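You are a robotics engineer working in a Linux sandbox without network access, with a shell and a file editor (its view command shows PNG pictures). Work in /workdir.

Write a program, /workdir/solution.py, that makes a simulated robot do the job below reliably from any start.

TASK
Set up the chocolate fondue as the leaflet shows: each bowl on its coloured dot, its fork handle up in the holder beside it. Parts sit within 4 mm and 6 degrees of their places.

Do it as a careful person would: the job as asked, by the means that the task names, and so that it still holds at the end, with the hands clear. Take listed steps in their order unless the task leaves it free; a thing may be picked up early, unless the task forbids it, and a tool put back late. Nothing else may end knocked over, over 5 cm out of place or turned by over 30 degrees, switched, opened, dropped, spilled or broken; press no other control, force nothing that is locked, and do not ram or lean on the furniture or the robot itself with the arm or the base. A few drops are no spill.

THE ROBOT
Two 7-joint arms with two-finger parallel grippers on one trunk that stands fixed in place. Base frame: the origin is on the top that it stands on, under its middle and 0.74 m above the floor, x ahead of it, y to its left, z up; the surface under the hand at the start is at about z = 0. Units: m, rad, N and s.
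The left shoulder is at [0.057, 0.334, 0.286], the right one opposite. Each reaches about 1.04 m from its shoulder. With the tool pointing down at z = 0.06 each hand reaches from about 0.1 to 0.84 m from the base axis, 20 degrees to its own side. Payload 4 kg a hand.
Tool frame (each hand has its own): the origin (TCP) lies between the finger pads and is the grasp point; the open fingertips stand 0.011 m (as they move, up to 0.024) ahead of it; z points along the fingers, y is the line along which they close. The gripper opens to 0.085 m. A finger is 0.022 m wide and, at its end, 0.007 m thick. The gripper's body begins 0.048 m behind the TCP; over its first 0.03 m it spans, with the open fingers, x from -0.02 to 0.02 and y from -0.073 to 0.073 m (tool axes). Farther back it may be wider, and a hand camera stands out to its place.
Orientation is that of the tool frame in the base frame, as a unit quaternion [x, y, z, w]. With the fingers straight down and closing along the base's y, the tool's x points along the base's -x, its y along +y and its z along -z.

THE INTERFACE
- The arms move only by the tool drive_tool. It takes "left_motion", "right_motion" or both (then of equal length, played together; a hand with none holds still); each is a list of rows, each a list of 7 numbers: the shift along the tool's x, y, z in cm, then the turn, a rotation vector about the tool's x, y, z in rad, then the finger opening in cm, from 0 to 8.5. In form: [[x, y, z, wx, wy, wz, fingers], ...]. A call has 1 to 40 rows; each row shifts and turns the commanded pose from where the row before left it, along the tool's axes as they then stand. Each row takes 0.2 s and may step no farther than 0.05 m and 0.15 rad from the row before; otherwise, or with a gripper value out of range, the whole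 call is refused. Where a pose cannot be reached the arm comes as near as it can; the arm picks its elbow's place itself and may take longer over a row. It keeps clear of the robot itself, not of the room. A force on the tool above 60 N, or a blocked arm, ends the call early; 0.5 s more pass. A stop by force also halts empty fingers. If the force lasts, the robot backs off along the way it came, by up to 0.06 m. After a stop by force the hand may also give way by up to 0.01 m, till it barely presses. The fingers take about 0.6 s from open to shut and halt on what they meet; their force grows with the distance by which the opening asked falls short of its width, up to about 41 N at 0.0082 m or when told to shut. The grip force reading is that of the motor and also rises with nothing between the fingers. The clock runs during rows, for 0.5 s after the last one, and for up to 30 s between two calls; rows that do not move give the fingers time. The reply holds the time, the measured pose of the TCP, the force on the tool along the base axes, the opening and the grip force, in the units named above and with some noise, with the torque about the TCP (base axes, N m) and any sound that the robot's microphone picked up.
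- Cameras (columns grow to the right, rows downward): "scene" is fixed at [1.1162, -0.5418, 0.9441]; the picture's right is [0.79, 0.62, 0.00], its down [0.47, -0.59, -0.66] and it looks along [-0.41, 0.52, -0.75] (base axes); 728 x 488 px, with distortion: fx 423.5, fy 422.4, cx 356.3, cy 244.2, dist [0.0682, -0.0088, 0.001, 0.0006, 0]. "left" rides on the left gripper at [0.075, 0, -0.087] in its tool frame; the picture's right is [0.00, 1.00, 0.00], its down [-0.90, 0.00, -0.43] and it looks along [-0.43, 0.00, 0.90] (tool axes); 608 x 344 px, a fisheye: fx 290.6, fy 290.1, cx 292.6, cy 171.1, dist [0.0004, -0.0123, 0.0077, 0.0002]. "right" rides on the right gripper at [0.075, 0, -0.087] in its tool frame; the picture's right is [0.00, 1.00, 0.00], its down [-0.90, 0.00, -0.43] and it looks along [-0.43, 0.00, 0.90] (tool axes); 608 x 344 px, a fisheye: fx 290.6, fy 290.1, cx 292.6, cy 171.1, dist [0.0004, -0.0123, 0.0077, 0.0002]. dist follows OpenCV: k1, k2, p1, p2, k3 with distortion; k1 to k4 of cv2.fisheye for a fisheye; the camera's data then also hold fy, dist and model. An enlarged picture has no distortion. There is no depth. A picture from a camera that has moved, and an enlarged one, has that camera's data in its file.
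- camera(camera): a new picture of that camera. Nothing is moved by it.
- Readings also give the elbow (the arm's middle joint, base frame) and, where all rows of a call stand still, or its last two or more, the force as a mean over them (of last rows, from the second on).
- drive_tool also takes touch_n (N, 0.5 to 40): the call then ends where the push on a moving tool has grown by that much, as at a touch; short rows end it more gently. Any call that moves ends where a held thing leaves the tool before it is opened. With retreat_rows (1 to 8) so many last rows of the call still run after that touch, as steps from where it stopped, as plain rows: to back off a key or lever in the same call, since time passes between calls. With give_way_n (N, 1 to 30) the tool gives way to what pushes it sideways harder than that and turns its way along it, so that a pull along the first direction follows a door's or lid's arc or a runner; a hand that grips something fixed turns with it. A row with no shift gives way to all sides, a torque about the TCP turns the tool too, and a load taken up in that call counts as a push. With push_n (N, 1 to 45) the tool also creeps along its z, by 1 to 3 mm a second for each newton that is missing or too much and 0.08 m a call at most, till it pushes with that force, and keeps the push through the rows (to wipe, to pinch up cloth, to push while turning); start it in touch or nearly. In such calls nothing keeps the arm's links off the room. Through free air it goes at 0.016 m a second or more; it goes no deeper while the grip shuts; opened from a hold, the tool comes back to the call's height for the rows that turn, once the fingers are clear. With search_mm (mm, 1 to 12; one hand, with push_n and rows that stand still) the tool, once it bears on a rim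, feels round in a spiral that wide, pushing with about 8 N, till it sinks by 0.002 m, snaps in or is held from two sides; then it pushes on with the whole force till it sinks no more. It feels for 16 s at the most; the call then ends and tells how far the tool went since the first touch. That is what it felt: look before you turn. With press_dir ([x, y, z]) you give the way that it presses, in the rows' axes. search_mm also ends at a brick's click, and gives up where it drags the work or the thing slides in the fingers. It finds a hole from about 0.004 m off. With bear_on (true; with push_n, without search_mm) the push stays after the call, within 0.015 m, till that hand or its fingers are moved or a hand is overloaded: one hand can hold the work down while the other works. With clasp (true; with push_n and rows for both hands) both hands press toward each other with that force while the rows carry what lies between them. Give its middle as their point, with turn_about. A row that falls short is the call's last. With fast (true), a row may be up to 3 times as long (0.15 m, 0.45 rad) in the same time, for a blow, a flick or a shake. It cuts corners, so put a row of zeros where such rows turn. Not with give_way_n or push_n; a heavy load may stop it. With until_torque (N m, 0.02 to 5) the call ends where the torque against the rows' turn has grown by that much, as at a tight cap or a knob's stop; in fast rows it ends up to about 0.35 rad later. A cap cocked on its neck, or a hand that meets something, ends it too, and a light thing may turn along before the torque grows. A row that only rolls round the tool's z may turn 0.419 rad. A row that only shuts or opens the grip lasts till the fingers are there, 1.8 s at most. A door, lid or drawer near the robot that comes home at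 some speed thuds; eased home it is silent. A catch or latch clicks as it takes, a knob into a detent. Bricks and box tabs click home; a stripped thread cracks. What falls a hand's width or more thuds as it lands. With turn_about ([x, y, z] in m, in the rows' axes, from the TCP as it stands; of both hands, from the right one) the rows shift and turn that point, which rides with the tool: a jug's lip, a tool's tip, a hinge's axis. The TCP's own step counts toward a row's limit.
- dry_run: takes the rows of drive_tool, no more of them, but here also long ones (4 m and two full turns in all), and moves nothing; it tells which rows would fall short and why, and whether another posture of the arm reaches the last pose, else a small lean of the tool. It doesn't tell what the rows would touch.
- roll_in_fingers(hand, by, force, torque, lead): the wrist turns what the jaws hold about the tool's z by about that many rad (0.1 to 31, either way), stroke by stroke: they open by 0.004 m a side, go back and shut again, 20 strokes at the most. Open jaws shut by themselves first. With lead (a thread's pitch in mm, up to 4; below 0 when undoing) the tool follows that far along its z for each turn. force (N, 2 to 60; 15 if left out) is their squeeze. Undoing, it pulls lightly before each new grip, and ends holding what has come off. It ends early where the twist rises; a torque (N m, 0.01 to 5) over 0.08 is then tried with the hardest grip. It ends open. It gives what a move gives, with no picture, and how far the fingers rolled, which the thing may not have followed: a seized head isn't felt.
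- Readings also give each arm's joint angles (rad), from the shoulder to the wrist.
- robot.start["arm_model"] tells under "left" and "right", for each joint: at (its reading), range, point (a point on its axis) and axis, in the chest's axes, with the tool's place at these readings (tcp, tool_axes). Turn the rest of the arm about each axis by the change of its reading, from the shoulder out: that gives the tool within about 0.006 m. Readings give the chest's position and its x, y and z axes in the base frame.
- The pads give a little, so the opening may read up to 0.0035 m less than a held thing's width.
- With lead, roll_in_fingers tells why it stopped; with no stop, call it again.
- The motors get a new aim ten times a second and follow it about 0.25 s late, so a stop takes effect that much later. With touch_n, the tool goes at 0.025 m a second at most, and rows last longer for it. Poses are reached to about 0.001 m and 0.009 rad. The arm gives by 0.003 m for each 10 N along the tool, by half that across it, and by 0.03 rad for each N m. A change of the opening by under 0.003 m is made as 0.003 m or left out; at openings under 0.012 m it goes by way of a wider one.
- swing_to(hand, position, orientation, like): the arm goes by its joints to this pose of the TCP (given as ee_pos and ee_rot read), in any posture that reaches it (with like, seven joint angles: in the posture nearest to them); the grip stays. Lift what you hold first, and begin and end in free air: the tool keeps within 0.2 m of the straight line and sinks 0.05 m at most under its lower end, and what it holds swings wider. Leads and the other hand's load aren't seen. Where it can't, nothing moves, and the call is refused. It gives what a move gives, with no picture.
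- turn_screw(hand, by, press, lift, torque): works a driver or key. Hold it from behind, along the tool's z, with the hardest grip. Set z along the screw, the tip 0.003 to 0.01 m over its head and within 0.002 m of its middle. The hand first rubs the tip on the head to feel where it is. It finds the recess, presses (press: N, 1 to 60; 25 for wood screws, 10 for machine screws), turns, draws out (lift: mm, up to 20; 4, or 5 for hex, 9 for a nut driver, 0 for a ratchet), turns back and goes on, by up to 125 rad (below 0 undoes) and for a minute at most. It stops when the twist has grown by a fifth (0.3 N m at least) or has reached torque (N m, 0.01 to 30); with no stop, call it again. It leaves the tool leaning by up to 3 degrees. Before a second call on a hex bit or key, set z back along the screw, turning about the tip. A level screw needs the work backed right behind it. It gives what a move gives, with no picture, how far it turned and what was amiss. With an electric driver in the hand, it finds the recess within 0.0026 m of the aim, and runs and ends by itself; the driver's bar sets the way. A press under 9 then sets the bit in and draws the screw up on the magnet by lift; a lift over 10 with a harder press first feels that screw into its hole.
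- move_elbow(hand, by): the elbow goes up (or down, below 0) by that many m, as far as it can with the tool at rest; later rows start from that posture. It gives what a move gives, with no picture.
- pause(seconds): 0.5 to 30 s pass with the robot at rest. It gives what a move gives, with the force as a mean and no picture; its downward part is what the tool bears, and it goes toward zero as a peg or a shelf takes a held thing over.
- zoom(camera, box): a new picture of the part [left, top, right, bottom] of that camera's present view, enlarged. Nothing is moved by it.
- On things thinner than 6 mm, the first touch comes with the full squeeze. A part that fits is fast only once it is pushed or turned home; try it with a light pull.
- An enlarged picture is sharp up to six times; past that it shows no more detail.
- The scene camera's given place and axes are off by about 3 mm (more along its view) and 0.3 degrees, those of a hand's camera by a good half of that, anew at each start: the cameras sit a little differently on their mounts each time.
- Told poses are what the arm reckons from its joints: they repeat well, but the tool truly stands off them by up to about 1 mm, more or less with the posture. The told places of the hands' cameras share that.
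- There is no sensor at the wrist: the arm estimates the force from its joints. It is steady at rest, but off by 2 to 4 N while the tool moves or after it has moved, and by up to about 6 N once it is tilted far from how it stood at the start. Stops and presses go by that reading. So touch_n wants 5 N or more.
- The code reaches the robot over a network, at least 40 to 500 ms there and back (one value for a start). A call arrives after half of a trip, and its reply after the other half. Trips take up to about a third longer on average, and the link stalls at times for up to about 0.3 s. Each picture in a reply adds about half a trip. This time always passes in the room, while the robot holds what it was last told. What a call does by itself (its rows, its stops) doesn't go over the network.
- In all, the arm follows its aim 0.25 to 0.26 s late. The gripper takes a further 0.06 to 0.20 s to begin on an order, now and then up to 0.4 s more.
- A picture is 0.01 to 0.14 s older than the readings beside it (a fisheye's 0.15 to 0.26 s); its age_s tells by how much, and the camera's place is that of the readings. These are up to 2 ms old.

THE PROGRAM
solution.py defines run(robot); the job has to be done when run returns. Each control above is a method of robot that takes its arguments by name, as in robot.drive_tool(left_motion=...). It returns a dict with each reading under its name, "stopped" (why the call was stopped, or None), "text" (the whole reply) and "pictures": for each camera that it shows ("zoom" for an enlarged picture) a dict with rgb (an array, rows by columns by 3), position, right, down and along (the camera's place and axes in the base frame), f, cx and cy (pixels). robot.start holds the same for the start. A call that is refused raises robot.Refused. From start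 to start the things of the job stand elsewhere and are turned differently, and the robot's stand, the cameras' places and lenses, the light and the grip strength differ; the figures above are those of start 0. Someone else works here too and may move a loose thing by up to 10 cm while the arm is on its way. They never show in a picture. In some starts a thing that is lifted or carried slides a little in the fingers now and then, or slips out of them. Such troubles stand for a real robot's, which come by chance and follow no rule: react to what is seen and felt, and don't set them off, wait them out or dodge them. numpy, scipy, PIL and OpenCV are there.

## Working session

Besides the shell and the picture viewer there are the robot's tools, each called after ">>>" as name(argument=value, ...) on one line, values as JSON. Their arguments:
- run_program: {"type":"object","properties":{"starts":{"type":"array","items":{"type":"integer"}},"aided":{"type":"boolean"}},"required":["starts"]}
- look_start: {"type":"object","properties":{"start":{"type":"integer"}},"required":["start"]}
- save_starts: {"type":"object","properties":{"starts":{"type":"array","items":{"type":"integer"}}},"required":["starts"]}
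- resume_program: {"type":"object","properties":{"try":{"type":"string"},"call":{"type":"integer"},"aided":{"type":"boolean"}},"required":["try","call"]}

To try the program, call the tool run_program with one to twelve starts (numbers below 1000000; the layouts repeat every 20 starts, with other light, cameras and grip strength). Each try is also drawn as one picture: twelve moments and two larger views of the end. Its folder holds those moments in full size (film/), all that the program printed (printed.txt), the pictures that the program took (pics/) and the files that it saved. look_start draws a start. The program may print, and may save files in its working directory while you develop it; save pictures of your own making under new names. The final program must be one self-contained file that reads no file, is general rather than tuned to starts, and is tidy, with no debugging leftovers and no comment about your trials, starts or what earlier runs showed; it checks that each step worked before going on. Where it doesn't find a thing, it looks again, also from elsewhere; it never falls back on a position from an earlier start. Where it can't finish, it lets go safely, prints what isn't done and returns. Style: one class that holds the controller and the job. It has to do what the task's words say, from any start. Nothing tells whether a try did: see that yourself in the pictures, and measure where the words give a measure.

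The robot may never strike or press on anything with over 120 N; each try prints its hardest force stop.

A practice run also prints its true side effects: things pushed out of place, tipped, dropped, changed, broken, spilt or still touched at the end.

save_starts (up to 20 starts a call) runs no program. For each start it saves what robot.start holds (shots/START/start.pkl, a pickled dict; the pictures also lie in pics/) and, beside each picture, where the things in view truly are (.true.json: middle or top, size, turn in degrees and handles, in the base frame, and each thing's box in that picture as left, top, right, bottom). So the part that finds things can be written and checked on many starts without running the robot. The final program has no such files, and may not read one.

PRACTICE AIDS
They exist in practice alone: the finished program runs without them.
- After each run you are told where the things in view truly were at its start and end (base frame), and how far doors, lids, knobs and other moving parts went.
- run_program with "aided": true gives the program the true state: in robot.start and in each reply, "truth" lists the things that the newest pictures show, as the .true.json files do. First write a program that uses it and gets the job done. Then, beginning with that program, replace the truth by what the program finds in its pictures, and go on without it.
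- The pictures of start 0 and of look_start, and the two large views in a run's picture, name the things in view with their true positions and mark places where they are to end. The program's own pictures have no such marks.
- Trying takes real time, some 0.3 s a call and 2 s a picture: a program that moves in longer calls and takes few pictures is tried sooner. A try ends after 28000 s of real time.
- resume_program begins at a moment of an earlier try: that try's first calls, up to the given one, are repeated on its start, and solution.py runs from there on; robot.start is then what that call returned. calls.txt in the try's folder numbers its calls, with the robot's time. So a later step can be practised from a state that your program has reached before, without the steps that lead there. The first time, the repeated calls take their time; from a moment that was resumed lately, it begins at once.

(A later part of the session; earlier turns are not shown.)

```bash
cd /workdir && ls && wc -l src/*.py && cat src/a_shapes.py
```

```text
build.py
pics
runs
scratch
shots
solution.py
src
src_024
start0
  245 src/a_shapes.py
  284 src/b_vision.py
  198 src/c_body.py
   85 src/d_parts.py
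  740 src/e_job.py
 1552 total
"""Set up the chocolate fondue in the leaflet's order: tealight, legs, ring, pot, bowls, forks.

Every thing is found by fitting its outline to the edges in a picture. The hand cameras are
calibrated on the board first. Each part is looked at before it is gripped, measured again in the
fingers above its place, lowered by touch, and checked after it is let go.
Poses are 4 x 4 matrices; lengths are in metres, except in the shape tables, which use millimetres.
"""
import itertools

import cv2
import numpy as np
from scipy.spatial import cKDTree
from scipy.spatial.transform import Rotation

MM = 0.001
HANDS = ("left", "right")
SIDE = {"left": 1.0, "right": -1.0}
OTHER = {"left": "right", "right": "left"}


# ---------------------------------------------------------------- rigid motions

def rigid(shift=(0, 0, 0), turn=(0, 0, 0)):
    """Pose(s) from a shift and a rotation vector."""
    shift, turn = np.broadcast_arrays(np.asarray(shift, float), np.asarray(turn, float))
    pose = np.zeros(shift.shape[:-1] + (4, 4))
    axes = Rotation.from_rotvec(turn.reshape(-1, 3).copy()).as_matrix()
    pose[..., :3, :3] = axes.reshape(shift.shape + (3,))
    pose[..., :3, 3] = shift
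    pose[..., 3, 3] = 1
    return pose


def axes_pose(origin, axes):
    """The pose with this origin and these x, y and z axes."""
    return rigid(origin, Rotation.from_matrix(np.transpose(axes)).as_rotvec())


def about(axis, angle):
    """Turn(s) about axis 0, 1 or 2."""
    return rigid(turn=np.multiply.outer(angle, np.eye(3)[axis]))


def along(axis, length):
    """Shift(s) along axis 0, 1 or 2."""
    return rigid(np.multiply.outer(length, np.eye(3)[axis]))


def invert(pose):
    back = np.zeros_like(pose)
    back[..., :3, :3] = np.swapaxes(pose[..., :3, :3], -1, -2)
    back[..., :3, 3] = -np.einsum("...ji,...j->...i", pose[..., :3, :3], pose[..., :3, 3])
    back[..., 3, 3] = 1
    return back


def apply(pose, points):
    return points @ np.swapaxes(pose[..., :3, :3], -1, -2) + pose[..., None, :3, 3]


def turn_of(pose):
    vectors = Rotation.from_matrix(pose[..., :3, :3].reshape(-1, 3, 3)).as_rotvec()
    return vectors.reshape(pose.shape[:-2] + (3,))


def squared(pose):
    """A pose rid of the rounding errors that would otherwise grow with each refit."""
    return rigid(pose[..., :3, 3], turn_of(pose))


def length(vectors):
    return np.sqrt((vectors * vectors).sum(-1))


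def heading(direction):
    """A direction laid flat, with length 1."""
    flat = direction * [1, 1, 0]
    return flat / (length(flat)[..., None] + 1e-12)


def apart(a, b):
    """Distance and angle between poses."""
    return length(a[..., :3, 3] - b[..., :3, 3]), length(turn_of(invert(a) @ b))


def refined(path):
    """A path of poses with each step cut in three."""
    steps = invert(path[:-1]) @ path[1:]
    third = rigid(steps[:, :3, 3] / 3, turn_of(steps) / 3)
    between = np.stack([path[:-1], path[:-1] @ third, path[:-1] @ third @ third], 1)
    return np.concatenate([between.reshape(-1, 4, 4), path[-1:]])


def wrap(angle):
    return (angle + np.pi) % (2 * np.pi) - np.pi


def pointing(origin, direction):
    """A pose at an origin with its z along a direction."""
    return rigid(origin, lean_of(direction, 1.0))


def lean_of(direction, sign=-1.0):
    """The shortest turn from the vertical (down or up, by the sign) to a direction."""
    side = np.cross([0, 0, sign], direction)
    return side / (length(side) + 1e-12) * np.arctan2(length(side), sign * direction[2])


def cheapest(costs, most):
    """The flat indices of the lowest costs that aren't endless."""
    return np.argsort(costs, None)[:min(most, np.isfinite(costs).sum())]


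def full_turn(count):
    return np.arange(count) * 2 * np.pi / count


DOWN = about(1, np.pi)


# ---------------------------------------------------------------- shapes
# A shape has its z along its axis and its origin in the middle of its foot. It consists of
#   edges:  rows of point, direction and the normals of the two faces that meet there,
#   walls:  rows of x, y, z, radius and side, for the outline of round walls,
#   spots:  rows of colour, points and weight: where a colour shows (or, below 0, does not),
#   tubes:  x, y, inner and outer radius, lower and upper z; and boxes: middle and half sizes.

def circle(r, z, count, x=0.0, y=0.0):
    angles = full_turn(count) + 0.05
    return np.stack([x + r * np.cos(angles), y + r * np.sin(angles), np.full(count, float(z))], 1)


def rim(r, z, count, x=0.0, y=0.0, face=1, wall=1):
    """A round edge between a face (1 up, -1 down, 0 hidden) and a wall (1 outer, -1 inner, 0 hidden)."""
    out = circle(1, 0, count)
    return np.hstack([circle(r, z, count, x, y) * MM, np.cross([0, 0, 1], out),
                      np.tile([0, 0, face], (count, 1)), wall * out])


def border(half_x, half_y, z, count, x=0.0, y=0.0):
    """The four upper edges of a box."""
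    rows = []
    for out, side in ((np.array([1, 0, 0]), np.array([0, 1, 0])), (np.array([0, 1, 0]), np.array([1, 0, 0]))):
        for sign in (-1, 1):
            for share in np.linspace(-0.88, 0.88, count):
                point = (sign * out + share * side) * [half_x, half_y, 0] + [x, y, z]
                rows.append([*point * MM, *side, 0, 0, 1, 0, 0, 0])
    return np.array(rows)


def wall(r, low, high, count, x=0.0, y=0.0):
    return np.array([[x * MM, y * MM, z * MM, r * MM, side]
                     for z in np.linspace(low, high, count) for side in (-1, 1)])


def rod(low, high, count, x=0.0, y=0.0):
    return np.array([[x, y, z] for z in np.linspace(low, high, count)])


def make_solid(tubes=(), boxes=()):
    tubes, boxes = (np.array(rows, float).reshape(-1, 6) * MM for rows in (tubes, boxes))
    x, y, _, r, low, high = tubes.T
    corners = np.vstack([boxes[:, :3] - boxes[:, 3:], boxes[:, :3] + boxes[:, 3:],
                         np.stack([x - r, y - r, low], 1), np.stack([x + r, y + r, high], 1)])
    return dict(tubes=tubes, boxes=boxes, low=corners.min(0), high=corners.max(0))


def make_shape(edges, spots, walls=(), tubes=(), boxes=(), middle=0.0, round_=False):
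    return dict(make_solid(tubes, boxes), edges=np.vstack(edges), walls=np.vstack([np.zeros((0, 5)), *walls]),
                spots=[(colour, np.array(points) * MM, weight) for colour, points, weight in spots],
                middle=middle * MM, round=round_)


BOARD_TOP = 18
DOTS = {"green": (-40, -112), "red": (40, -112), "yellow": (-40, 112), "blue": (40, 112)}
HOLDERS = {colour: (76 * np.sign(x), 70 * np.sign(y)) for colour, (x, y) in DOTS.items()}
SOCKETS = [(55.4 * np.cos(a), 55.4 * np.sin(a)) for a in full_turn(3) + np.pi]
LEG_CUPS = [(77.5, y) for y in (12, 59, 106)]

BOARD = make_shape(
    edges=[rim(23, 24, 24), rim(20.2, 22.5, 16, wall=0), border(94.75, 149.75, 15.5, 8)]
    + [rim(r, z, 20, *at, wall=0) for at in DOTS.values() for r, z in ((12, 18), (26, 23))]
    + [rim(r, z, 14, *at, wall=0) for at in SOCKETS for r, z in ((9.5, 34), (6.4, 32.5))]
    + [rim(r, z, 14, *at, wall=0) for at in HOLDERS.values() for r, z in ((8, 63), (4.9, 61.4))],
    walls=[wall(7.9, 28, 56, 4, *at) for at in HOLDERS.values()],
    spots=[(colour, circle(6, 18, 3, *at), 0.25) for colour, at in DOTS.items()],
    tubes=[(0, 0, 19.5, 23, 0, 24)] + [(*at, 22.5, 26, 0, 23) for at in DOTS.values()]
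    + [(*at, 6.4, 9.5, 0, 34) for at in SOCKETS] + [(*at, 5, 8, 0, 63) for at in HOLDERS.values()],
    boxes=[(0, 0, 9, 95, 150, 9)], middle=18)


def tray_shape(edges, tubes=(), boxes=()):
    rims = [(s * 110, 0, 7, 2.5, 135, 8) for s in (-1, 1)] + [(0, s * 132.5, 7, 112.5, 2.5, 8) for s in (-1, 1)]
    floor = [(x, y, 5) for x in (-95, -30, 30, 95) for y in (-120, -40, 40, 120)]
    around = [(x, y, 0) for x in (-130, 130) for y in (-100, 0, 100)]
    return make_shape(edges=[border(112.5, 135, 12, 12), border(108.5, 131, 14, 12), *edges], tubes=tubes,
                      spots=[("wood", floor, 1), ("wood", around, -0.5)],
                      boxes=[(0, 0, 0, 112.5, 135, 5), *rims, *boxes], middle=13)


POT_TRAY = tray_shape([rim(10, 25, 10, *at) for at in LEG_CUPS], tubes=[(*at, 6.8, 10, 0, 25) for at in LEG_CUPS])
FORK_TRAY = tray_shape([border(4, 56, 20, 10, x, -65)[:20] for x in (-30, 52)],
                       boxes=[(x, -65, 12, 4, 56, 12) for x in (-30, 52)])

TEALIGHT = make_shape(
    edges=[rim(18.1, 14.1, 40, wall=0), rim(19.2, 14.1, 40), rim(19, 0, 16, face=-1)],
    spots=[("pink", circle(13, 14, 8), 1), ("pink", circle(26, 14, 8), -0.7)],
    tubes=[(0, 0, 0, 19, 0, 15)], middle=10, round_=True)

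LEG = make_shape(
    edges=[rim(6, 74.8, 20), rim(4, 85.6, 14), rim(6, 1, 24, face=-1)],
    walls=[wall(6, 4, 73, 24), wall(4, 78, 85, 4)],
    spots=[("black", rod(25, 68, 7), 1), ("black", rod(82, 86, 2), -0.2),
           ("black", np.vstack([circle(16, z, 4) for z in (40, 60)]), -0.6)],
    tubes=[(0, 0, 0, 6, 0, 75), (0, 0, 0, 4, 75, 87)], middle=50, round_=True)

RING = make_shape(
    edges=[rim(48.5, 9, 48), rim(42.5, 9, 48, wall=0), rim(48.5, 0, 36, face=0), rim(42.5, 0, 36, face=0, wall=-1)]
    + [rim(7.85, 9, 18, *at) for at in SOCKETS] + [rim(4.85, 8, 10, *at, wall=0) for at in SOCKETS],
    spots=[("black", circle(45.3, 7, 12), 0.7), ("black", circle(33, 7, 6), -0.7),
           ("black", np.vstack([circle(5.5, 7, 3, *at) for at in SOCKETS]), 0.3)],
    tubes=[(0, 0, 42.3, 48.3, 0, 9)] + [(*at, 4.6, 7.7, 0, 9) for at in SOCKETS], middle=7)

POT = make_shape(
    edges=[rim(46.85, 60.4, 56), rim(42.8, 60.4, 56, wall=0), rim(46.9, 28.4, 32, face=-1)],
    walls=[wall(46.9, 32, 57, 5)],
    spots=[("cream", circle(45, 61, 10), 0.6), ("cream", circle(36, 52, 6), 0.4)],
    tubes=[(0, 0, 43, 47, 28, 61), (0, 0, 0, 41, 0, 30)], middle=50, round_=True)


def bowl_shape(colour):
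    return make_shape(
        edges=[rim(27.8, 34.4, 48), rim(24.8, 34.4, 48, wall=0), rim(26.9, 11.9, 28, face=-1)],
        walls=[wall(27.6, 18, 32, 4)],
        spots=[(colour, circle(26, 34, 10), 1), (colour, circle(40, 30, 8), -0.5)],
        tubes=[(0, 0, 0, 28, 0, 35)], middle=28, round_=True)


def fork_shape(colour):
    return make_shape(
        edges=[rim(4, 97.6, 20, face=-1), rim(4.4, 170.4, 20)],
        walls=[wall(6, 104, 166, 16), wall(1.7, 33, 93, 18)],
        spots=[(colour, rod(100, 167, 8), 1), (colour, np.vstack([rod(84, 90, 2), rod(178, 184, 2)]), -0.5),
               (colour, np.vstack([circle(15, z, 4) for z in (115, 150)]), -0.4)],
        tubes=[(0, 0, 0, 6, 96, 171), (0, 0, 0, 1.8, 30, 96), (0, 0, 0, 3.7, 0, 31)], middle=130, round_=True)
```

```bash
cd /workdir && cat src/d_parts.py
```

```text
# ---------------------------------------------------------------- the parts and their places

def grip(height, ahead, lean=0.0, offset=0.0, bearing=0.0, flip=0.0):
    """A tool pose in a part's axes; the pads touch at a height and offset, so many mm ahead of the TCP."""
    touch = about(2, bearing) @ rigid([0, offset * MM, height * MM]) @ about(2, flip)
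    return touch @ DOWN @ about(1, lean) @ along(2, -ahead * MM)


def lying_grip(height, past, lean, width, **more):
    """A grip on a lying part, with the fingertips so many mm below its axis."""
    slant = abs(np.pi / 2 - abs(lean))
    return grip(height, fingertip(width * MM) / MM - (past - 11 * np.sin(slant)) / np.cos(slant), lean, **more)


def make_part(shape, place, depth, width, opening, grips, squeeze=0, turns=24, needs=()):
    """A part with its place on the board, how deep it goes in there, and its grips, each with a cost."""
    return dict(shape=shape, place=rigid(np.multiply(place, MM)), depth=depth * MM, width=width * MM,
                opening=opening * MM, squeeze=squeeze * MM, turns=about(2, full_turn(turns)), needs=needs,
                grips=np.array([pose for pose, _ in grips]), costs=np.array([cost for _, cost in grips]),
                balls=tube_balls(shape["tubes"]))


def make_parts():
    """The parts in the leaflet's order."""
    slants, flips = (-0.8, 0.8), (0, np.pi)
    parts = {"tealight": make_part(
        TEALIGHT, (0, 0, BOARD_TOP), 6, 37.5, 52, squeeze=32, grips=[(grip(12, 18.5), 0)]
        + [(grip(12, 20, lean), 1) for lean in (-0.17, 0.17)] + [(lying_grip(13, 4, lean, 38), 4) for lean in slants])}
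    legs = ["leg 1", "leg 2", "leg 3"]
    for name, at in zip(legs, SOCKETS):
        parts[name] = make_part(
            LEG, (*at, BOARD_TOP), 16, 12, 26, grips=[(grip(62, 11, lean), 3 * abs(lean)) for lean in (0, -0.17, 0.17, -0.35)]
            + [(lying_grip(62, 5, lean, 12), 4 + lean) for lean in slants])
    parts["ring"] = make_part(
        RING, (0, 0, 93), 12, 7.3, 26, turns=3, needs=legs, grips=[
            (grip(5, 20.5, lean, 44.6, np.radians(bearing - 90), flip), 6 * abs(lean) + abs(bearing) / 50)
            for bearing in (-22.5, -7.5, 7.5, 22.5) for flip in flips for lean in (0, -0.1, 0.1)])
    parts["pot"] = make_part(
        POT, (0, 0, 74), 28, 9, 28, needs=["ring"],
        grips=[(grip(50, 12, lean, 44, 0, flip), 8 * abs(lean)) for flip in flips for lean in (0, -0.17, 0.17)]
        + [(lying_grip(54, 10, lean, 9, offset=44, flip=flip), 4) for lean in slants for flip in flips])
    for colour, at in DOTS.items():
        parts[colour + " bowl"] = make_part(
            bowl_shape(colour), (*at, BOARD_TOP), 5, 56, 68, squeeze=49,
            grips=[(grip(24, 9, lean), 2 * abs(lean)) for lean in (0, -0.17, 0.17, -0.35)]
            + [(lying_grip(24, 9, lean, 56), 4) for lean in slants])
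    for colour, at in HOLDERS.items():
        parts[colour + " fork"] = make_part(
            fork_shape(colour), (*at, BOARD_TOP), 45, 11.7, 18,
            grips=[(lying_grip(height, 5.5, np.pi / 2 - slant, 12), 2 * abs(slant - 0.07) + (158 - height) / 40)
                   for height in (158, 135, 115) for slant in (-0.12, 0, 0.12)])
    return parts


PARTS = make_parts()
FORKS = [colour + " fork" for colour in HOLDERS]
SHAPES = {"board": BOARD, "pot tray": POT_TRAY, "fork tray": FORK_TRAY,
          **{name: part["shape"] for name, part in PARTS.items()}}
KITS = {"right": ["pot tray", *list(PARTS)[:6]], "left": ["fork tray", *list(PARTS)[6:]]}

# A fork has play in its holder. Left alone, it leans by 7 degrees toward a flat side of its head, with its
# foot against the opposite wall. Eased over to that wall, it stays upright.
FORK_FACING = -0.26     # the flat side's heading, from that of the fingers that took the fork from its rests
FORK_LEANING = 17 * MM  # how far the handle stands from the holder's axis when it leans
FORK_UPRIGHT = 4 * MM   # and how far to the other side it is eased


def fork_moves(goals, foot):
    """From tool poses that hold a fork upright: where it is let go leaning, and where the push begins and ends."""
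    ahead = heading(goals[..., :3, 2])
    leaning = rigid(foot + 1.5 * MM * ahead, 0.087 * np.cross(ahead, [0, 0, 1])) @ rigid(-foot) @ goals
    square = rigid(foot, [0, 0, FORK_FACING]) @ rigid(-foot) @ goals
    square[..., 2, 3] = foot[2] + 155 * MM
    facing = heading(square[..., :3, 2])
    return leaning, *(rigid((shift - 11.5 * MM) * facing) @ square for shift in (-FORK_LEANING - 7 * MM, FORK_UPRIGHT))


# Room that is kept free: the table, the leaflet that leans back behind the board, and the table's far ends.
TABLE = make_solid(boxes=[(500, 0, -50, 900, 1200, 50)]
                   + [(500, side * 850, 0, 600, 300, 70) for side in (-1, 1)]
                   + [(200, side * 850, 0, 220, 260, 280) for side in (-1, 1)])
LEAFLET = make_solid(boxes=[(-168, 0, -80, 168, 330, 80)])
LEAFLET_PLACE = rigid([-0.11, 0, 0], [0, np.radians(54), 0])
```

```bash
cd /workdir && head -c 29000 src/e_job.py
```

```text
# ---------------------------------------------------------------- the controller and the job

HOVER = 0.07        # the hand looks at a part from so far before it grips
LIFT = 0.055        # and lifts it straight up by so much
ROOM = 0.015        # kept around the hand and its load on the way
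SAG = 0.02          # kept under the load besides, since it may slide in the fingers
FULL_OPENING = 0.085
LONGEST_REACH = 0.724


class Fondue:
    """Keeps a model of what stands on the table, plans the arms' ways through it, and does the job."""

    def __init__(self, robot):
        start = robot.start
        chest = axes_pose(start["chest position"], start["chest axes"])
        self.robot = robot
        self.tool, self.angles, self.width, self.force = {}, {}, {}, {}
        self.note(start)
        self.arm = {hand: make_arm(start["arm_model"][hand], chest) for hand in HANDS}
        self.told_mount = {hand: invert(self.tool[hand]) @ told_pose(start["pictures"][hand]) for hand in HANDS}
        self.mount = dict(self.told_mount)
        self.cast = {hand: colour_cast(start["pictures"][hand]["rgb"]) for hand in HANDS}
        self.opening = {hand: FULL_OPENING for hand in HANDS}
        self.held = {hand: None for hand in HANDS}
        self.grasp = {}         # the held part's pose in the tool's axes
        self.source = {}        # where it was taken from
        self.pose = {}          # where each thing that isn't held was last seen
        self.done = set()
        self.missed = set()     # not seen again where it was
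        self.facing = {}        # the heading of a flat side of each standing fork's head
        self.grips_tried = {}   # how often each hand has used each grip on a part
        self.rightings = dict.fromkeys(FORKS, 0)
        self.random = np.random.default_rng(0)

    # ------------------------------------------------------------ moving

    def note(self, reply):
        for hand in HANDS:
            turn = Rotation.from_quat(reply[hand + "_ee_rot"]).as_rotvec()
            self.tool[hand] = rigid(reply[hand + "_ee_pos"], turn)
            self.angles[hand] = np.array(reply[hand + "_joint angles"])
            self.width[hand] = reply[hand + "_grip_width"]
            self.force[hand] = reply[hand + "_contact_force"]
        return reply["stopped"]

    def drive(self, hand, path, **options):
        """Send the tool along poses, one a row. Tells why it stopped early, or None."""
        steps = invert(np.concatenate([self.tool[hand][None], path[:-1]])) @ path
        rows = np.c_[100 * steps[:, :3, 3], turn_of(steps), np.full(len(path), 100 * self.opening[hand])]
        for first in range(0, len(rows), 40):
            stopped = self.note(self.robot.drive_tool(**{hand + "_motion": rows[first:first + 40].tolist()}, **options))
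            name = self.held[hand]
            if name and self.width[hand] < PARTS[name]["width"] - 0.0045:
                self.pose[name], self.held[hand] = self.held_pose(hand), None
                self.missed.add(name)
                raise RuntimeError(f"the {name} slipped out")
            if stopped:
                return stopped
        return None

    def straight(self, hand, goal, pace=0.02, **options):
        return self.drive(hand, stretch(self.tool[hand], goal, pace), **options)

    def set_fingers(self, hand, opening):
        if opening != self.opening[hand]:
            self.opening[hand] = opening
            self.drive(hand, self.tool[hand][None])

    def held_pose(self, hand):
        return self.tool[hand] @ self.grasp[self.held[hand]]

    def solids(self, hand, without=None):
        """All that a hand may run into, or that may hide something from it."""
        other = OTHER[hand]
        behind = self.pose["board"][0, 3] if "board" in self.pose else 0.58
        found = [(TABLE, np.eye(4)), (LEAFLET, along(0, behind) @ LEAFLET_PLACE),
                 (make_solid(boxes=hand_boxes(self.width[other])), self.tool[other])]
        corners = links(self.arm[other], self.angles[other][None])[0][0]
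        for a, b in zip(corners, corners[1:]):
            found.append((make_solid([(0, 0, 0, 48, -20, length(b - a) / MM + 20)]), pointing(a, b - a)))
        found += [(SHAPES[name], pose) for name, pose in self.pose.items() if name != without]
        if self.held[other] not in (None, without):
            found.append((SHAPES[self.held[other]], self.held_pose(other)))
        return found

    def clearance(self, hand, poses, width=None, without=None):
        """The least gap between the gripper and anything else, for each tool pose."""
        balls = hand_balls(self.width[hand] if width is None else width)
        return (gaps(self.solids(hand, without), apply(poses, balls[:, :3])) - balls[:, 3]).min(-1)

    def way_gaps(self, hand, poses):
        """The same for the gripper together with its load, also if that should sag."""
        least, name = self.clearance(hand, poses), self.held[hand]
        for sag in (0, SAG) if name else ():
            balls = PARTS[name]["balls"]
            centres = apply(along(2, -sag) @ poses @ self.grasp[name], balls[:, :3])
            least = np.minimum(least, (gaps(self.solids(hand), centres) - balls[:, 3]).min(-1) + sag / 2)
        return least

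    def wrist_reach(self, hand, poses):
        return poses[..., :3, 3] - 0.31 * poses[..., :3, 2] - self.arm[hand]["points"][1]

    def awkwardness(self, hand, poses):
        """A cost for tool poses that stretch or fold the arm or twist the wrist; endless out of reach."""
        wrist = self.wrist_reach(hand, poses)
        reach = length(wrist)
        outward = (poses[..., :2, 0] * wrist[..., :2]).sum(-1) / length(wrist[..., :2])
        cost = np.interp(reach, [0.25, 0.33, 0.4, 0.69, 0.73], [6, 0.7, 0, 0, 2.4]) + 2 * np.maximum(-0.4 - outward, 0)
        return np.where(reach < LONGEST_REACH, cost, np.inf)

    def effort(self, hand, poses):
        """A cost for the way to tool poses, higher where the direct way would strain the arm."""
        flat = poses.reshape(-1, 4, 4)
        angles = np.tile(self.angles[hand], (len(flat), 1))
        for _ in range(12):
            angles = approach(self.arm[hand], angles, flat)[0]
        distance, angle = apart(self.tool[hand], poses)
        return 2 * distance + 0.25 * angle + np.clip(8 * (strain(angles) - 0.9), 0, 1.2).reshape(distance.shape)

    def raised(self, hand, pose, height):
        """A tool pose lifted to a height, and moved toward or from the shoulder as far as the arm needs."""
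        pose = along(2, max(height - pose[2, 3], 0)) @ pose
        wrist = self.wrist_reach(hand, pose)
        least, most = np.sqrt(np.maximum(np.array([0.3, 0.705]) ** 2 - wrist[2] ** 2, 0.01)) / length(wrist[:2])
        return rigid([*wrist[:2] * (np.clip(1, least, most) - 1), 0]) @ pose

    def ways(self, hand, goal):
        """Paths to a tool pose, the plainest first: straight, by ever greater heights, then with the wrist turned over."""
        start, arm = self.tool[hand], self.arm[hand]
        pace = 0.03 if self.held[hand] else 0.045
        heights = max(start[2, 3], goal[2, 3]) + np.array([0, 0.03, 0.06, 0.1, 0.15, 0.21, 0.28])
        corners = [(start, goal)] + [(self.raised(hand, start, z), self.raised(hand, goal, z)) for z in heights[heights < 0.5]]
        for by_joints, (first, last) in itertools.product((False, True), corners):
            up, down = stretch(start, first, pace), stretch(last, goal, pace)
            if by_joints:
                angles = follow(arm, self.angles[hand], up)
                ends = postures(arm, last) if angles is not None else []
                middles = [sweep(arm, angles[-1], end, pace) for end in ends]
            else:
                middles = [stretch(first, last, pace, long_way) for long_way in (False, True)]
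            for middle in middles:
                yield np.concatenate([up, middle, down])

    def route(self, hand, goal, room=ROOM):
        """A free way to a tool pose that the arm can follow, or None.

        Further poses may come with the goal, which the arm must be able to go on to from there.
        Near its ends, a way needs no more room than there is at those ends.
        """
        arm, solids, sequel = self.arm[hand], self.solids(hand), goal.reshape(-1, 4, 4)
        for path in self.ways(hand, sequel[0]):
            trail = follow(arm, self.angles[hand], path)
            if trail is None or room == ROOM and strain(trail[-1]) > 1 or follow(arm, trail[-1], refined(sequel)) is None:
                continue
            gap = gaps(solids, links(arm, trail)[1]).min(1)
            if gap.min() < min(0.042 + room, gap[0] - 0.002):
                continue
            fine = refined(np.concatenate([self.tool[hand][None], path]))
            gap = self.way_gaps(hand, fine)
            gone = np.r_[0, np.cumsum(np.dot([1, 0.1], apart(fine[:-1], fine[1:])))]
            ends = np.minimum(gap[0] + 6 * room * gone, gap[-1] + 6 * room * (gone[-1] - gone))
            if (gap > np.minimum(room, ends) - 0.002).all():
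                return path
        return None

    def take_way(self, hand, goals):
        """Go to the first of some tool poses to which there is a way. Tells which one it was, or None."""
        for room in (ROOM, ROOM / 3):
            for index, goal in enumerate(goals):
                path = self.route(hand, goal, room)
                if path is not None:
                    self.go(hand, path)
                    return index
            self.raise_elbow(hand)
        return None

    def travel(self, hand, goals):
        """The same, if need be after the other hand has made room, after a step aside, or by way of the parking place."""
        index = self.take_way(hand, goals)
        for mover, spots in ((OTHER[hand], self.parking), (hand, self.nearby), (hand, self.parking)):
            if index is None and len(goals) and (mover == hand or not self.held[mover]):
                self.take_way(mover, spots(mover))
                index = self.take_way(hand, goals)
        if index is None:
            raise RuntimeError(f"the {hand} arm finds no free way")
        return index

    def go(self, hand, path):
        stopped = self.drive(hand, path)
        if stopped or apart(self.tool[hand], path[-1])[0] > 0.01:
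            raise RuntimeError(f"the {hand} arm was held up on its way ({stopped})")

    def raise_elbow(self, hand):
        """Bring an elbow that has drifted outward back up."""
        if abs(self.angles[hand][2]) > 0.5:
            try:
                self.note(self.robot.move_elbow(hand=hand, by=0.3))
            except self.robot.Refused:
                pass

    def parking(self, hand):
        """Tool poses out of the way, the nearest first."""
        spots = rigid([0.42, 0.42 * SIDE[hand], 0.3]) @ about(2, full_turn(12)) @ DOWN
        return spots[np.argsort(self.awkwardness(hand, spots) + self.effort(hand, spots))[:6]]

    def nearby(self, hand):
        """Tool poses around the present one, the easiest and roomiest first."""
        spots = rigid(self.random.normal(size=(60, 3)) * 0.06) @ self.tool[hand]
        return spots[np.argsort(self.awkwardness(hand, spots) - 30 * self.way_gaps(hand, spots))[:6]]

    def park(self, hand):
        spots = self.parking(hand)
        if apart(self.tool[hand], spots[0])[0] > 0.03:
            self.travel(hand, spots)
            self.raise_elbow(hand)

    # ------------------------------------------------------------ looking

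    def picture(self, hand, point=None, radius=None):
        """A hand camera's picture: all of it, or enlarged to so many metres around a point."""
        lens = self.robot.start["pictures"][hand]
        if radius is None:
            picture = self.robot.camera(camera=hand)["pictures"][hand]
        else:
            ahead = apply(invert(self.tool[hand] @ self.mount[hand]), point[None])[0]
            size = np.array(lens["rgb"].shape[1::-1])
            half = np.clip(lens["f"] * np.arctan2(radius, length(ahead)), 52, size[1] / 2)
            centre = np.clip(pixels(lens, ahead), half, size - half)
            box = np.r_[centre - half, centre + half].astype(int).tolist()
            picture = self.robot.zoom(camera=hand, box=box)["pictures"]["zoom"]
        self.tool[hand] = told_pose(picture) @ invert(self.told_mount[hand])
        view = dict(picture, hand=hand, pose=self.tool[hand] @ self.mount[hand], cast=self.cast[hand], maps={},
                    blur=0.7 if radius is None else 1.0)
        view["free"] = hand_mask(view, self.width[hand], self.mount[hand])
        return view

    def sight_lines(self, hand, eyes, points, name):
        """Which of the points of a thing can be seen from each eye, with all else in the way."""
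        solids = self.solids(hand, name)[2:]
        if self.held[hand] not in (None, name):
            solids.append((SHAPES[self.held[hand]], self.held_pose(hand)))
        rays = eyes[..., None, :] - points
        reach = length(rays)[..., None]
        steps = np.minimum(np.r_[2:30:2.5, 30:260:7] * MM, 0.9 * reach) / reach
        return gaps(solids, points[:, None] + steps[..., None] * rays[..., None, :], 0.002).min(-1) > 0

    def measure(self, name, views, guess, spread, pivot=None):
        """Fit a thing near a guess, leaving out what other things hide of it."""
        shape, trimmed = SHAPES[name], []
        for view in views:
            points = apply(guess, outline(shape, view, (invert(view["pose"]) @ guess)[None])[0][0])
            trimmed.append(dict(view, in_sight=self.sight_lines(view["hand"], view["pose"][:3, 3], points, name)))
        return fit(shape, trimmed, guess, spread, pivot)

    def go_and_look(self, hand, points, distance, unlike=(), name=None, sideways=False):
        """Bring a camera to where it sees the points, from another side than in the earlier views."""
        point = points.mean(0)
        leans = (-0.6, -0.3, 1.0, 1.25) if sideways else (-0.3, 0, 0.2, 0.45)
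        tools = (about(2, full_turn(18))[:, None] @ DOWN @ about(1, np.array(leans))).reshape(-1, 4, 4)
        sights = (tools @ self.mount[hand] @ about(0, 0.17))[:, :3, 2]
        eyes = point - distance * sights
        tools[:, :3, 3] = eyes - apply(tools, self.mount[hand][None, :3, 3])[:, 0]
        cost = self.awkwardness(hand, tools) + self.effort(hand, tools)
        cost[self.clearance(hand, tools, FULL_OPENING) < ROOM] = np.inf
        cost += 8 * (1 - self.sight_lines(hand, eyes, points, name).mean(-1))
        for view in unlike:
            earlier = point - view["pose"][:3, 3]
            if sideways:
                cost += 8 * np.maximum(abs(np.cos(np.arctan2(*sights.T[:2]) - np.arctan2(*earlier[:2]))) - 0.5, 0)
            else:
                cost += 12 * np.maximum(0.5 - length(sights - earlier / length(earlier)), 0)
        self.travel(hand, tools[cheapest(cost, 10)])
        self.set_fingers(hand, FULL_OPENING)

    def move_board(self, pose):
        change = pose @ invert(self.pose.get("board", pose))
        self.pose["board"] = pose
        for name in self.done:
            self.pose[name] = change @ self.pose[name]

    def spot(self, name, views, point, astray=True):
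        """Search the pictures for a thing around a point. Tells whether it is there, and notes its pose.

        A part that is astray may be on the table, a tray or the board, on its side, or in its place.
        """
        shape, finds, astray = SHAPES[name], [], astray and name in PARTS
        heights = (0.003, 0.018) if astray else (0.017,) if name in FORKS else (0.005,) if name in PARTS else (0.0,)
        rests = [] if name in FORKS else [(np.eye(4), 1 if shape["round"] else 72)]
        if not rests or astray and name != "ring":
            rests.append((along(2, shape["high"][0]) @ about(1, np.pi / 2), 36))
        if astray and self.done.issuperset(PARTS[name]["needs"]):
            finds.append(self.locate_standing(name, views, self.place_of(name)[0]))
        twins = [middle_of(shape, self.pose[twin]) for twin in self.pose
                 if twin != name and SHAPES[twin] is shape and twin not in self.missed]
        for view in views:
            for (rest, turns), height in itertools.product(rests, heights):
                for pose in scan(shape, view, along(2, height) @ rest, full_turn(turns), point):
                    if all(length(middle_of(shape, pose) - twin) > 0.01 for twin in twins):
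                        finds.append(self.measure(name, views, pose, leeway(shape, pose, 0.004, 0.005, 0.03, 0.04)))
            best = max(filter(is_seen, finds), key=lambda find: find["score"], default=None)
            if best:
                if name == "board":
                    self.move_board(best["pose"])
                self.pose[name] = best["pose"]
                self.missed.discard(name)
                return True
        return False

    def survey(self, hand, point, distance=0.3):
        """Two pictures of the table around a point, from different sides."""
        views = []
        for _ in range(2):
            self.go_and_look(hand, np.array([point]), distance, views)
            views.append(self.picture(hand))
        return views

    def find(self, name):
        """Look for a thing where it was last, and then over all of the table."""
        last = middle_of(SHAPES[name], self.pose[name])[:2] if name in self.pose else np.array([0.5, 0])
        ahead = self.pose["board"][0, 3] if "board" in self.pose else 0.5
        spots = np.array([[ahead + x, y] for x in (-0.03, 0.12) for y in (-0.42, -0.21, 0, 0.21, 0.42)])
        for x, y in [last, *spots[np.argsort(length(spots - last))]]:
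            hand = "left" if y > 0 else "right"
            hand = OTHER[hand] if self.held[hand] else hand
            if not self.held[OTHER[hand]]:
                self.park(OTHER[hand])
            point = np.array([x, y, 0.02])
            if self.spot(name, self.survey(hand, point), point):
                return
        raise RuntimeError(f"the {name} is nowhere to be seen")

    def calibrate(self, hand):
        """Find how a camera sits on its mount, from pictures of the board with the hand turned three ways."""
        board, views, finds = self.pose["board"], [], []
        outward = board[:3, 3] - self.arm[hand]["points"][1]
        turns = np.array([-1.7, 0, 1.7]) * (-1 if self.angles[hand][6] > 0 else 1)
        for turn, height in zip(turns + np.arctan2(outward[1], outward[0]) + np.pi, (0.13, 0.24, 0.13)):
            self.travel(hand, [rigid([*board[:2, 3], height]) @ about(2, turn) @ DOWN])
            views.append(self.picture(hand, board[:3, 3], 0.2))
            finds.append(self.measure("board", views[-1:], board, [0.005, 0.005, 0.004, 0.005, 0.005, 0.02]))
        if not all(map(is_seen, finds)):
            raise RuntimeError("the board is not where it was")
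        board, fix = fit_mount(views, [find["pose"] for find in finds])
        self.mount[hand] = self.mount[hand] @ fix
        self.move_board(board)

    def locate(self, name, views, guess, spread, wide, pivot=None):
        """Fit a thing within a spread of a guess; or within a wide one, if it fits clearly better there."""
        near = self.measure(name, views, guess, spread, pivot)
        far = self.measure(name, views, guess, wide, pivot) if near["edge"] < 0.75 else near
        if far["score"] > near["score"] + 0.06:
            return self.measure(name, views, far["pose"], spread, pivot)
        return near

    def measure_board(self, views):
        """Bring the board's pose up to date. Tells whether it is there, or None if too little of it shows."""
        spread = np.array([0.002, 0.002, 0.001, 0.002, 0.002, 0.008])
        find = self.locate("board", views, self.pose["board"], spread, spread * [12, 12, 1, 1, 1, 8])
        if find["edge"] < 1.3 * min(find["shown"], 0.3):
            return False if find["shown"] > 0.1 else None
        if find["shown"] > 0.2:
            self.move_board(find["pose"])
        return True

    def still_there(self, name, view, update=True):
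        """Whether a picture shows a thing where it is thought to be, or None if it can't tell."""
        shape, pose = SHAPES[name], self.pose[name]
        find = self.measure(name, [view], pose, leeway(shape, pose, 0.002, 0.001, 0.006, 0.025))
        if is_seen(find):
            self.pose[name] = find["pose"] if update else pose
            return True
        return None if find["shown"] < 0.6 else False

    # ------------------------------------------------------------ picking

    def place_of(self, name):
        """The poses in which a part is in its place."""
        return self.pose["board"] @ PARTS[name]["place"] @ PARTS[name]["turns"]

    def nearer_hand(self, name):
        return "left" if self.pose[name][1, 3] > self.pose["board"][1, 3] else "right"

    def crowding(self, hand, name, moves):
        """A cost for each series of tool poses that has the fingers around a part."""
        cost = self.awkwardness(hand, moves).max(-1)
        in_reach = np.isfinite(cost)
        gap = self.clearance(hand, moves[in_reach], PARTS[name]["opening"], name).min(-1)
        cost[in_reach] += np.where(gap > -1.5 * MM, 3 * np.exp(-gap / 0.003) + np.exp(-gap / 0.015), np.inf)
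        return cost

    def placing_moves(self, name, places):
        """The tool poses that belong to putting a part in at some tool poses, from the one above it on."""
        moves = [along(2, up) @ places for up in (PARTS[name]["depth"] + SAG + 0.008, 0.02, 0)]
        if name in FORKS:
            leaning, behind, _ = fork_moves(places, self.place_of(name)[0, :3, 3])
            return np.stack([*moves, leaning, drawn_back(leaning), behind], -3)
        return np.stack([*moves, drawn_back(places)], -3)

    def plan_pick(self, hand, name, room, most):
        """A grip from which the part can be put in its place at no more than some cost, and the way to it; or None."""
        part = PARTS[name]
        grips = part["turns"][:, None] @ part["grips"]
        picks, places = self.pose[name] @ grips, self.place_of(name)[:, None] @ part["grips"]
        moves = np.stack([picks @ along(2, -HOVER), picks @ along(2, -0.02), picks, along(2, LIFT) @ picks], -3)
        place_cost = self.crowding(hand, name, self.placing_moves(name, places))
        place_cost[place_cost > most] = np.inf
        askew = abs(picks[..., 2, 1])
        cost = np.where((askew < 0.35) & (picks[..., 2, 2] < -0.55), part["costs"] + 15 * askew, np.inf)
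        usable = np.isfinite(cost)
        cost[usable] += self.crowding(hand, name, moves[usable])
        cost[usable] += np.where(self.clearance(hand, moves[usable, 0], FULL_OPENING) > 0.004, 0, np.inf)
        cost += place_cost.min(0) + self.effort(hand, moves[..., 0, :, :])
        cost += 2 * self.grips_tried.get((hand, name), 0)
        for turn, style in zip(*np.unravel_index(cheapest(cost, 12), cost.shape)):
            if any(len(postures(self.arm[hand], end)) for end in places[cheapest(place_cost[:, style], 4), style]):
                path = self.route(hand, moves[turn, style], room)
                if path is not None:
                    return turn, style, path
        return None

    def reach_for(self, name):
        """Bring a hand over a part and see that it is there. Gives the hand and the grip."""
        for _ in range(4):
            if name in self.missed or name not in self.pose:
                self.find(name)
            first = self.nearer_hand(name)
            hands = sorted((first, OTHER[first]), key=lambda hand: np.sum(self.grips_tried.get((hand, name), 0)) // 2)
            for (room, most), hand in itertools.product([(ROOM, 3.5), (ROOM, np.inf), (ROOM / 3, np.inf)], hands):
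                self.park(OTHER[hand])
                self.raise_elbow(hand)
                plan = self.plan_pick(hand, name, room, most)
                if plan:
                    break
            else:
                raise RuntimeError(f"there is no room to grip the {name}")
            turn, style, path = plan
            self.go(hand, path)
            self.set_fingers(hand, FULL_OPENING)
            middle = middle_of(SHAPES[name], self.pose[name])
            view = self.picture(hand, middle, 0.12)
            near = [other for other in PARTS if other in self.pose and other not in self.done | self.missed
                    and length(middle_of(SHAPES[other], self.pose[other]) - middle) < 0.12]
            seen = {other: self.still_there(other, view) for other in near}
            gone = [other for other in near if seen[other] is False or other == name and not seen[other]]
            if not gone:
                self.grips_tried.setdefault((hand, name), np.zeros(len(PARTS[name]["grips"])))[style] += 1
                return hand, PARTS[name]["turns"][turn] @ PARTS[name]["grips"][style]
            self.missed.update(gone)
            views = self.survey(hand, middle * [1, 1, 0] + [0, 0, 0.02])
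            for other in [KITS[first][0], *gone]:
                self.spot(other, views, middle)
        raise RuntimeError(f"the {name} doesn't stay where it was seen")

    def take(self, name):
        """Close a hand on a part. Tells which hand."""
        part = PARTS[name]
        hand, held_at = self.reach_for(name)
        goal = self.pose[name] @ held_at
        self.set_fingers(hand, part["opening"])
        blocked = self.straight(hand, goal @ along(2, -0.03)) or any(
            self.straight(hand, goal @ along(2, -back), 0.004, touch_n=9) for back in (0.012, 0))
        if not blocked or apart(self.tool[hand], goal)[0] < 0.002:
            self.set_fingers(hand, part["squeeze"])
        if abs(self.width[hand] - part["width"]) > 0.004:
            self.missed.add(name)
            raise RuntimeError(f"the fingers didn't close on the {name}")
        self.grasp[name] = invert(goal) @ self.pose.pop(name)
        self.held[hand] = name
        self.source[name] = self.held_pose(hand)
        return hand

    def rise(self, hand, height):
        self.straight(hand, along(2, height) @ self.tool[hand], 0.012)

    # ------------------------------------------------------------ placing

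    def watch(self, hand, name, points, views):
        """Add a close picture of some points of a part, from a new side."""
        tall = name in FORKS or name == self.held[OTHER[hand]]
        self.go_and_look(hand, points, 0.27 if tall else 0.2, views, name, tall)
        views.append(self.picture(hand, points.mean(0), 0.12 if tall else 0.1))

    def measure_held(self, hand, name, mouth, from_outside):
        """See how the part sits in the fingers, and the board below it. Tells whether both showed."""
        shape, pose, views = SHAPES[name], self.held_pose(hand), []
        foot = apply(invert(self.mount[hand]), self.grasp[name][None, :3, 3])[0]
        if from_outside or foot[1] > 0.25 * foot[2]:
            height = min(shape["high"][2], 0.1) / MM
            points = np.vstack([apply(pose, rod(0, height, 5) * MM), [mouth] * 2, mouth - [0, 0, 0.01]])
            for _ in range(2):
                self.watch(OTHER[hand], name, points, views)
            spread = np.array([0.003, 0.002, 0.002, 0.03, 0.04, 0.015])
        else:
            views.append(self.picture(hand, pose[:3, 3], 0.07 + shape["high"][0]))
            spread = np.array([0.002, 0.0007, 0.002, 0.012, 0.03, 0.012 if name != "ring" else 0.04])
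        wide = np.maximum(spread, [0.01, 0.001, 0.012, 0.03, 0.15, 0.03])
        find = self.locate(name, views, pose, spread, wide, self.tool[hand] @ along(2, 0.015))
        if find["edge"] > 0.52:
            self.grasp[name] = invert(self.tool[hand]) @ find["pose"]
        board_there = self.measure_board(views)
        if board_there is False:
            self.find("board")
        return find["edge"] > 0.52 and board_there is not False

    def carry(self, hand, name):
        """Bring the part over its place. Tells by which of its turns it goes in."""
        moves = self.placing_moves(name, self.place_of(name) @ invert(self.grasp[name]))
        order = cheapest(self.crowding(hand, name, moves) + self.effort(hand, moves[:, 0]), 8)
        return order[self.travel(hand, moves[order])]

    def lower(self, hand, goal, heights, force):
        """Go down to some heights over a tool pose, one after the other, until something is touched."""
        return any(self.straight(hand, along(2, height) @ goal, 0.003, touch_n=force) for height in heights)

    def put(self, hand, name):
        """Bring the held part into its place."""
        depth, unseen, failures, turn = PARTS[name]["depth"], 0, 0, self.carry(hand, name)
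        for _ in range(9):
            expected = self.place_of(name)[turn] @ invert(self.grasp[name])
            mouth = self.place_of(name)[turn][:3, 3] + [0, 0, depth]
            if not self.measure_held(hand, name, mouth, unseen % 2):
                unseen += 1
                turn = self.carry(hand, name)
               
```

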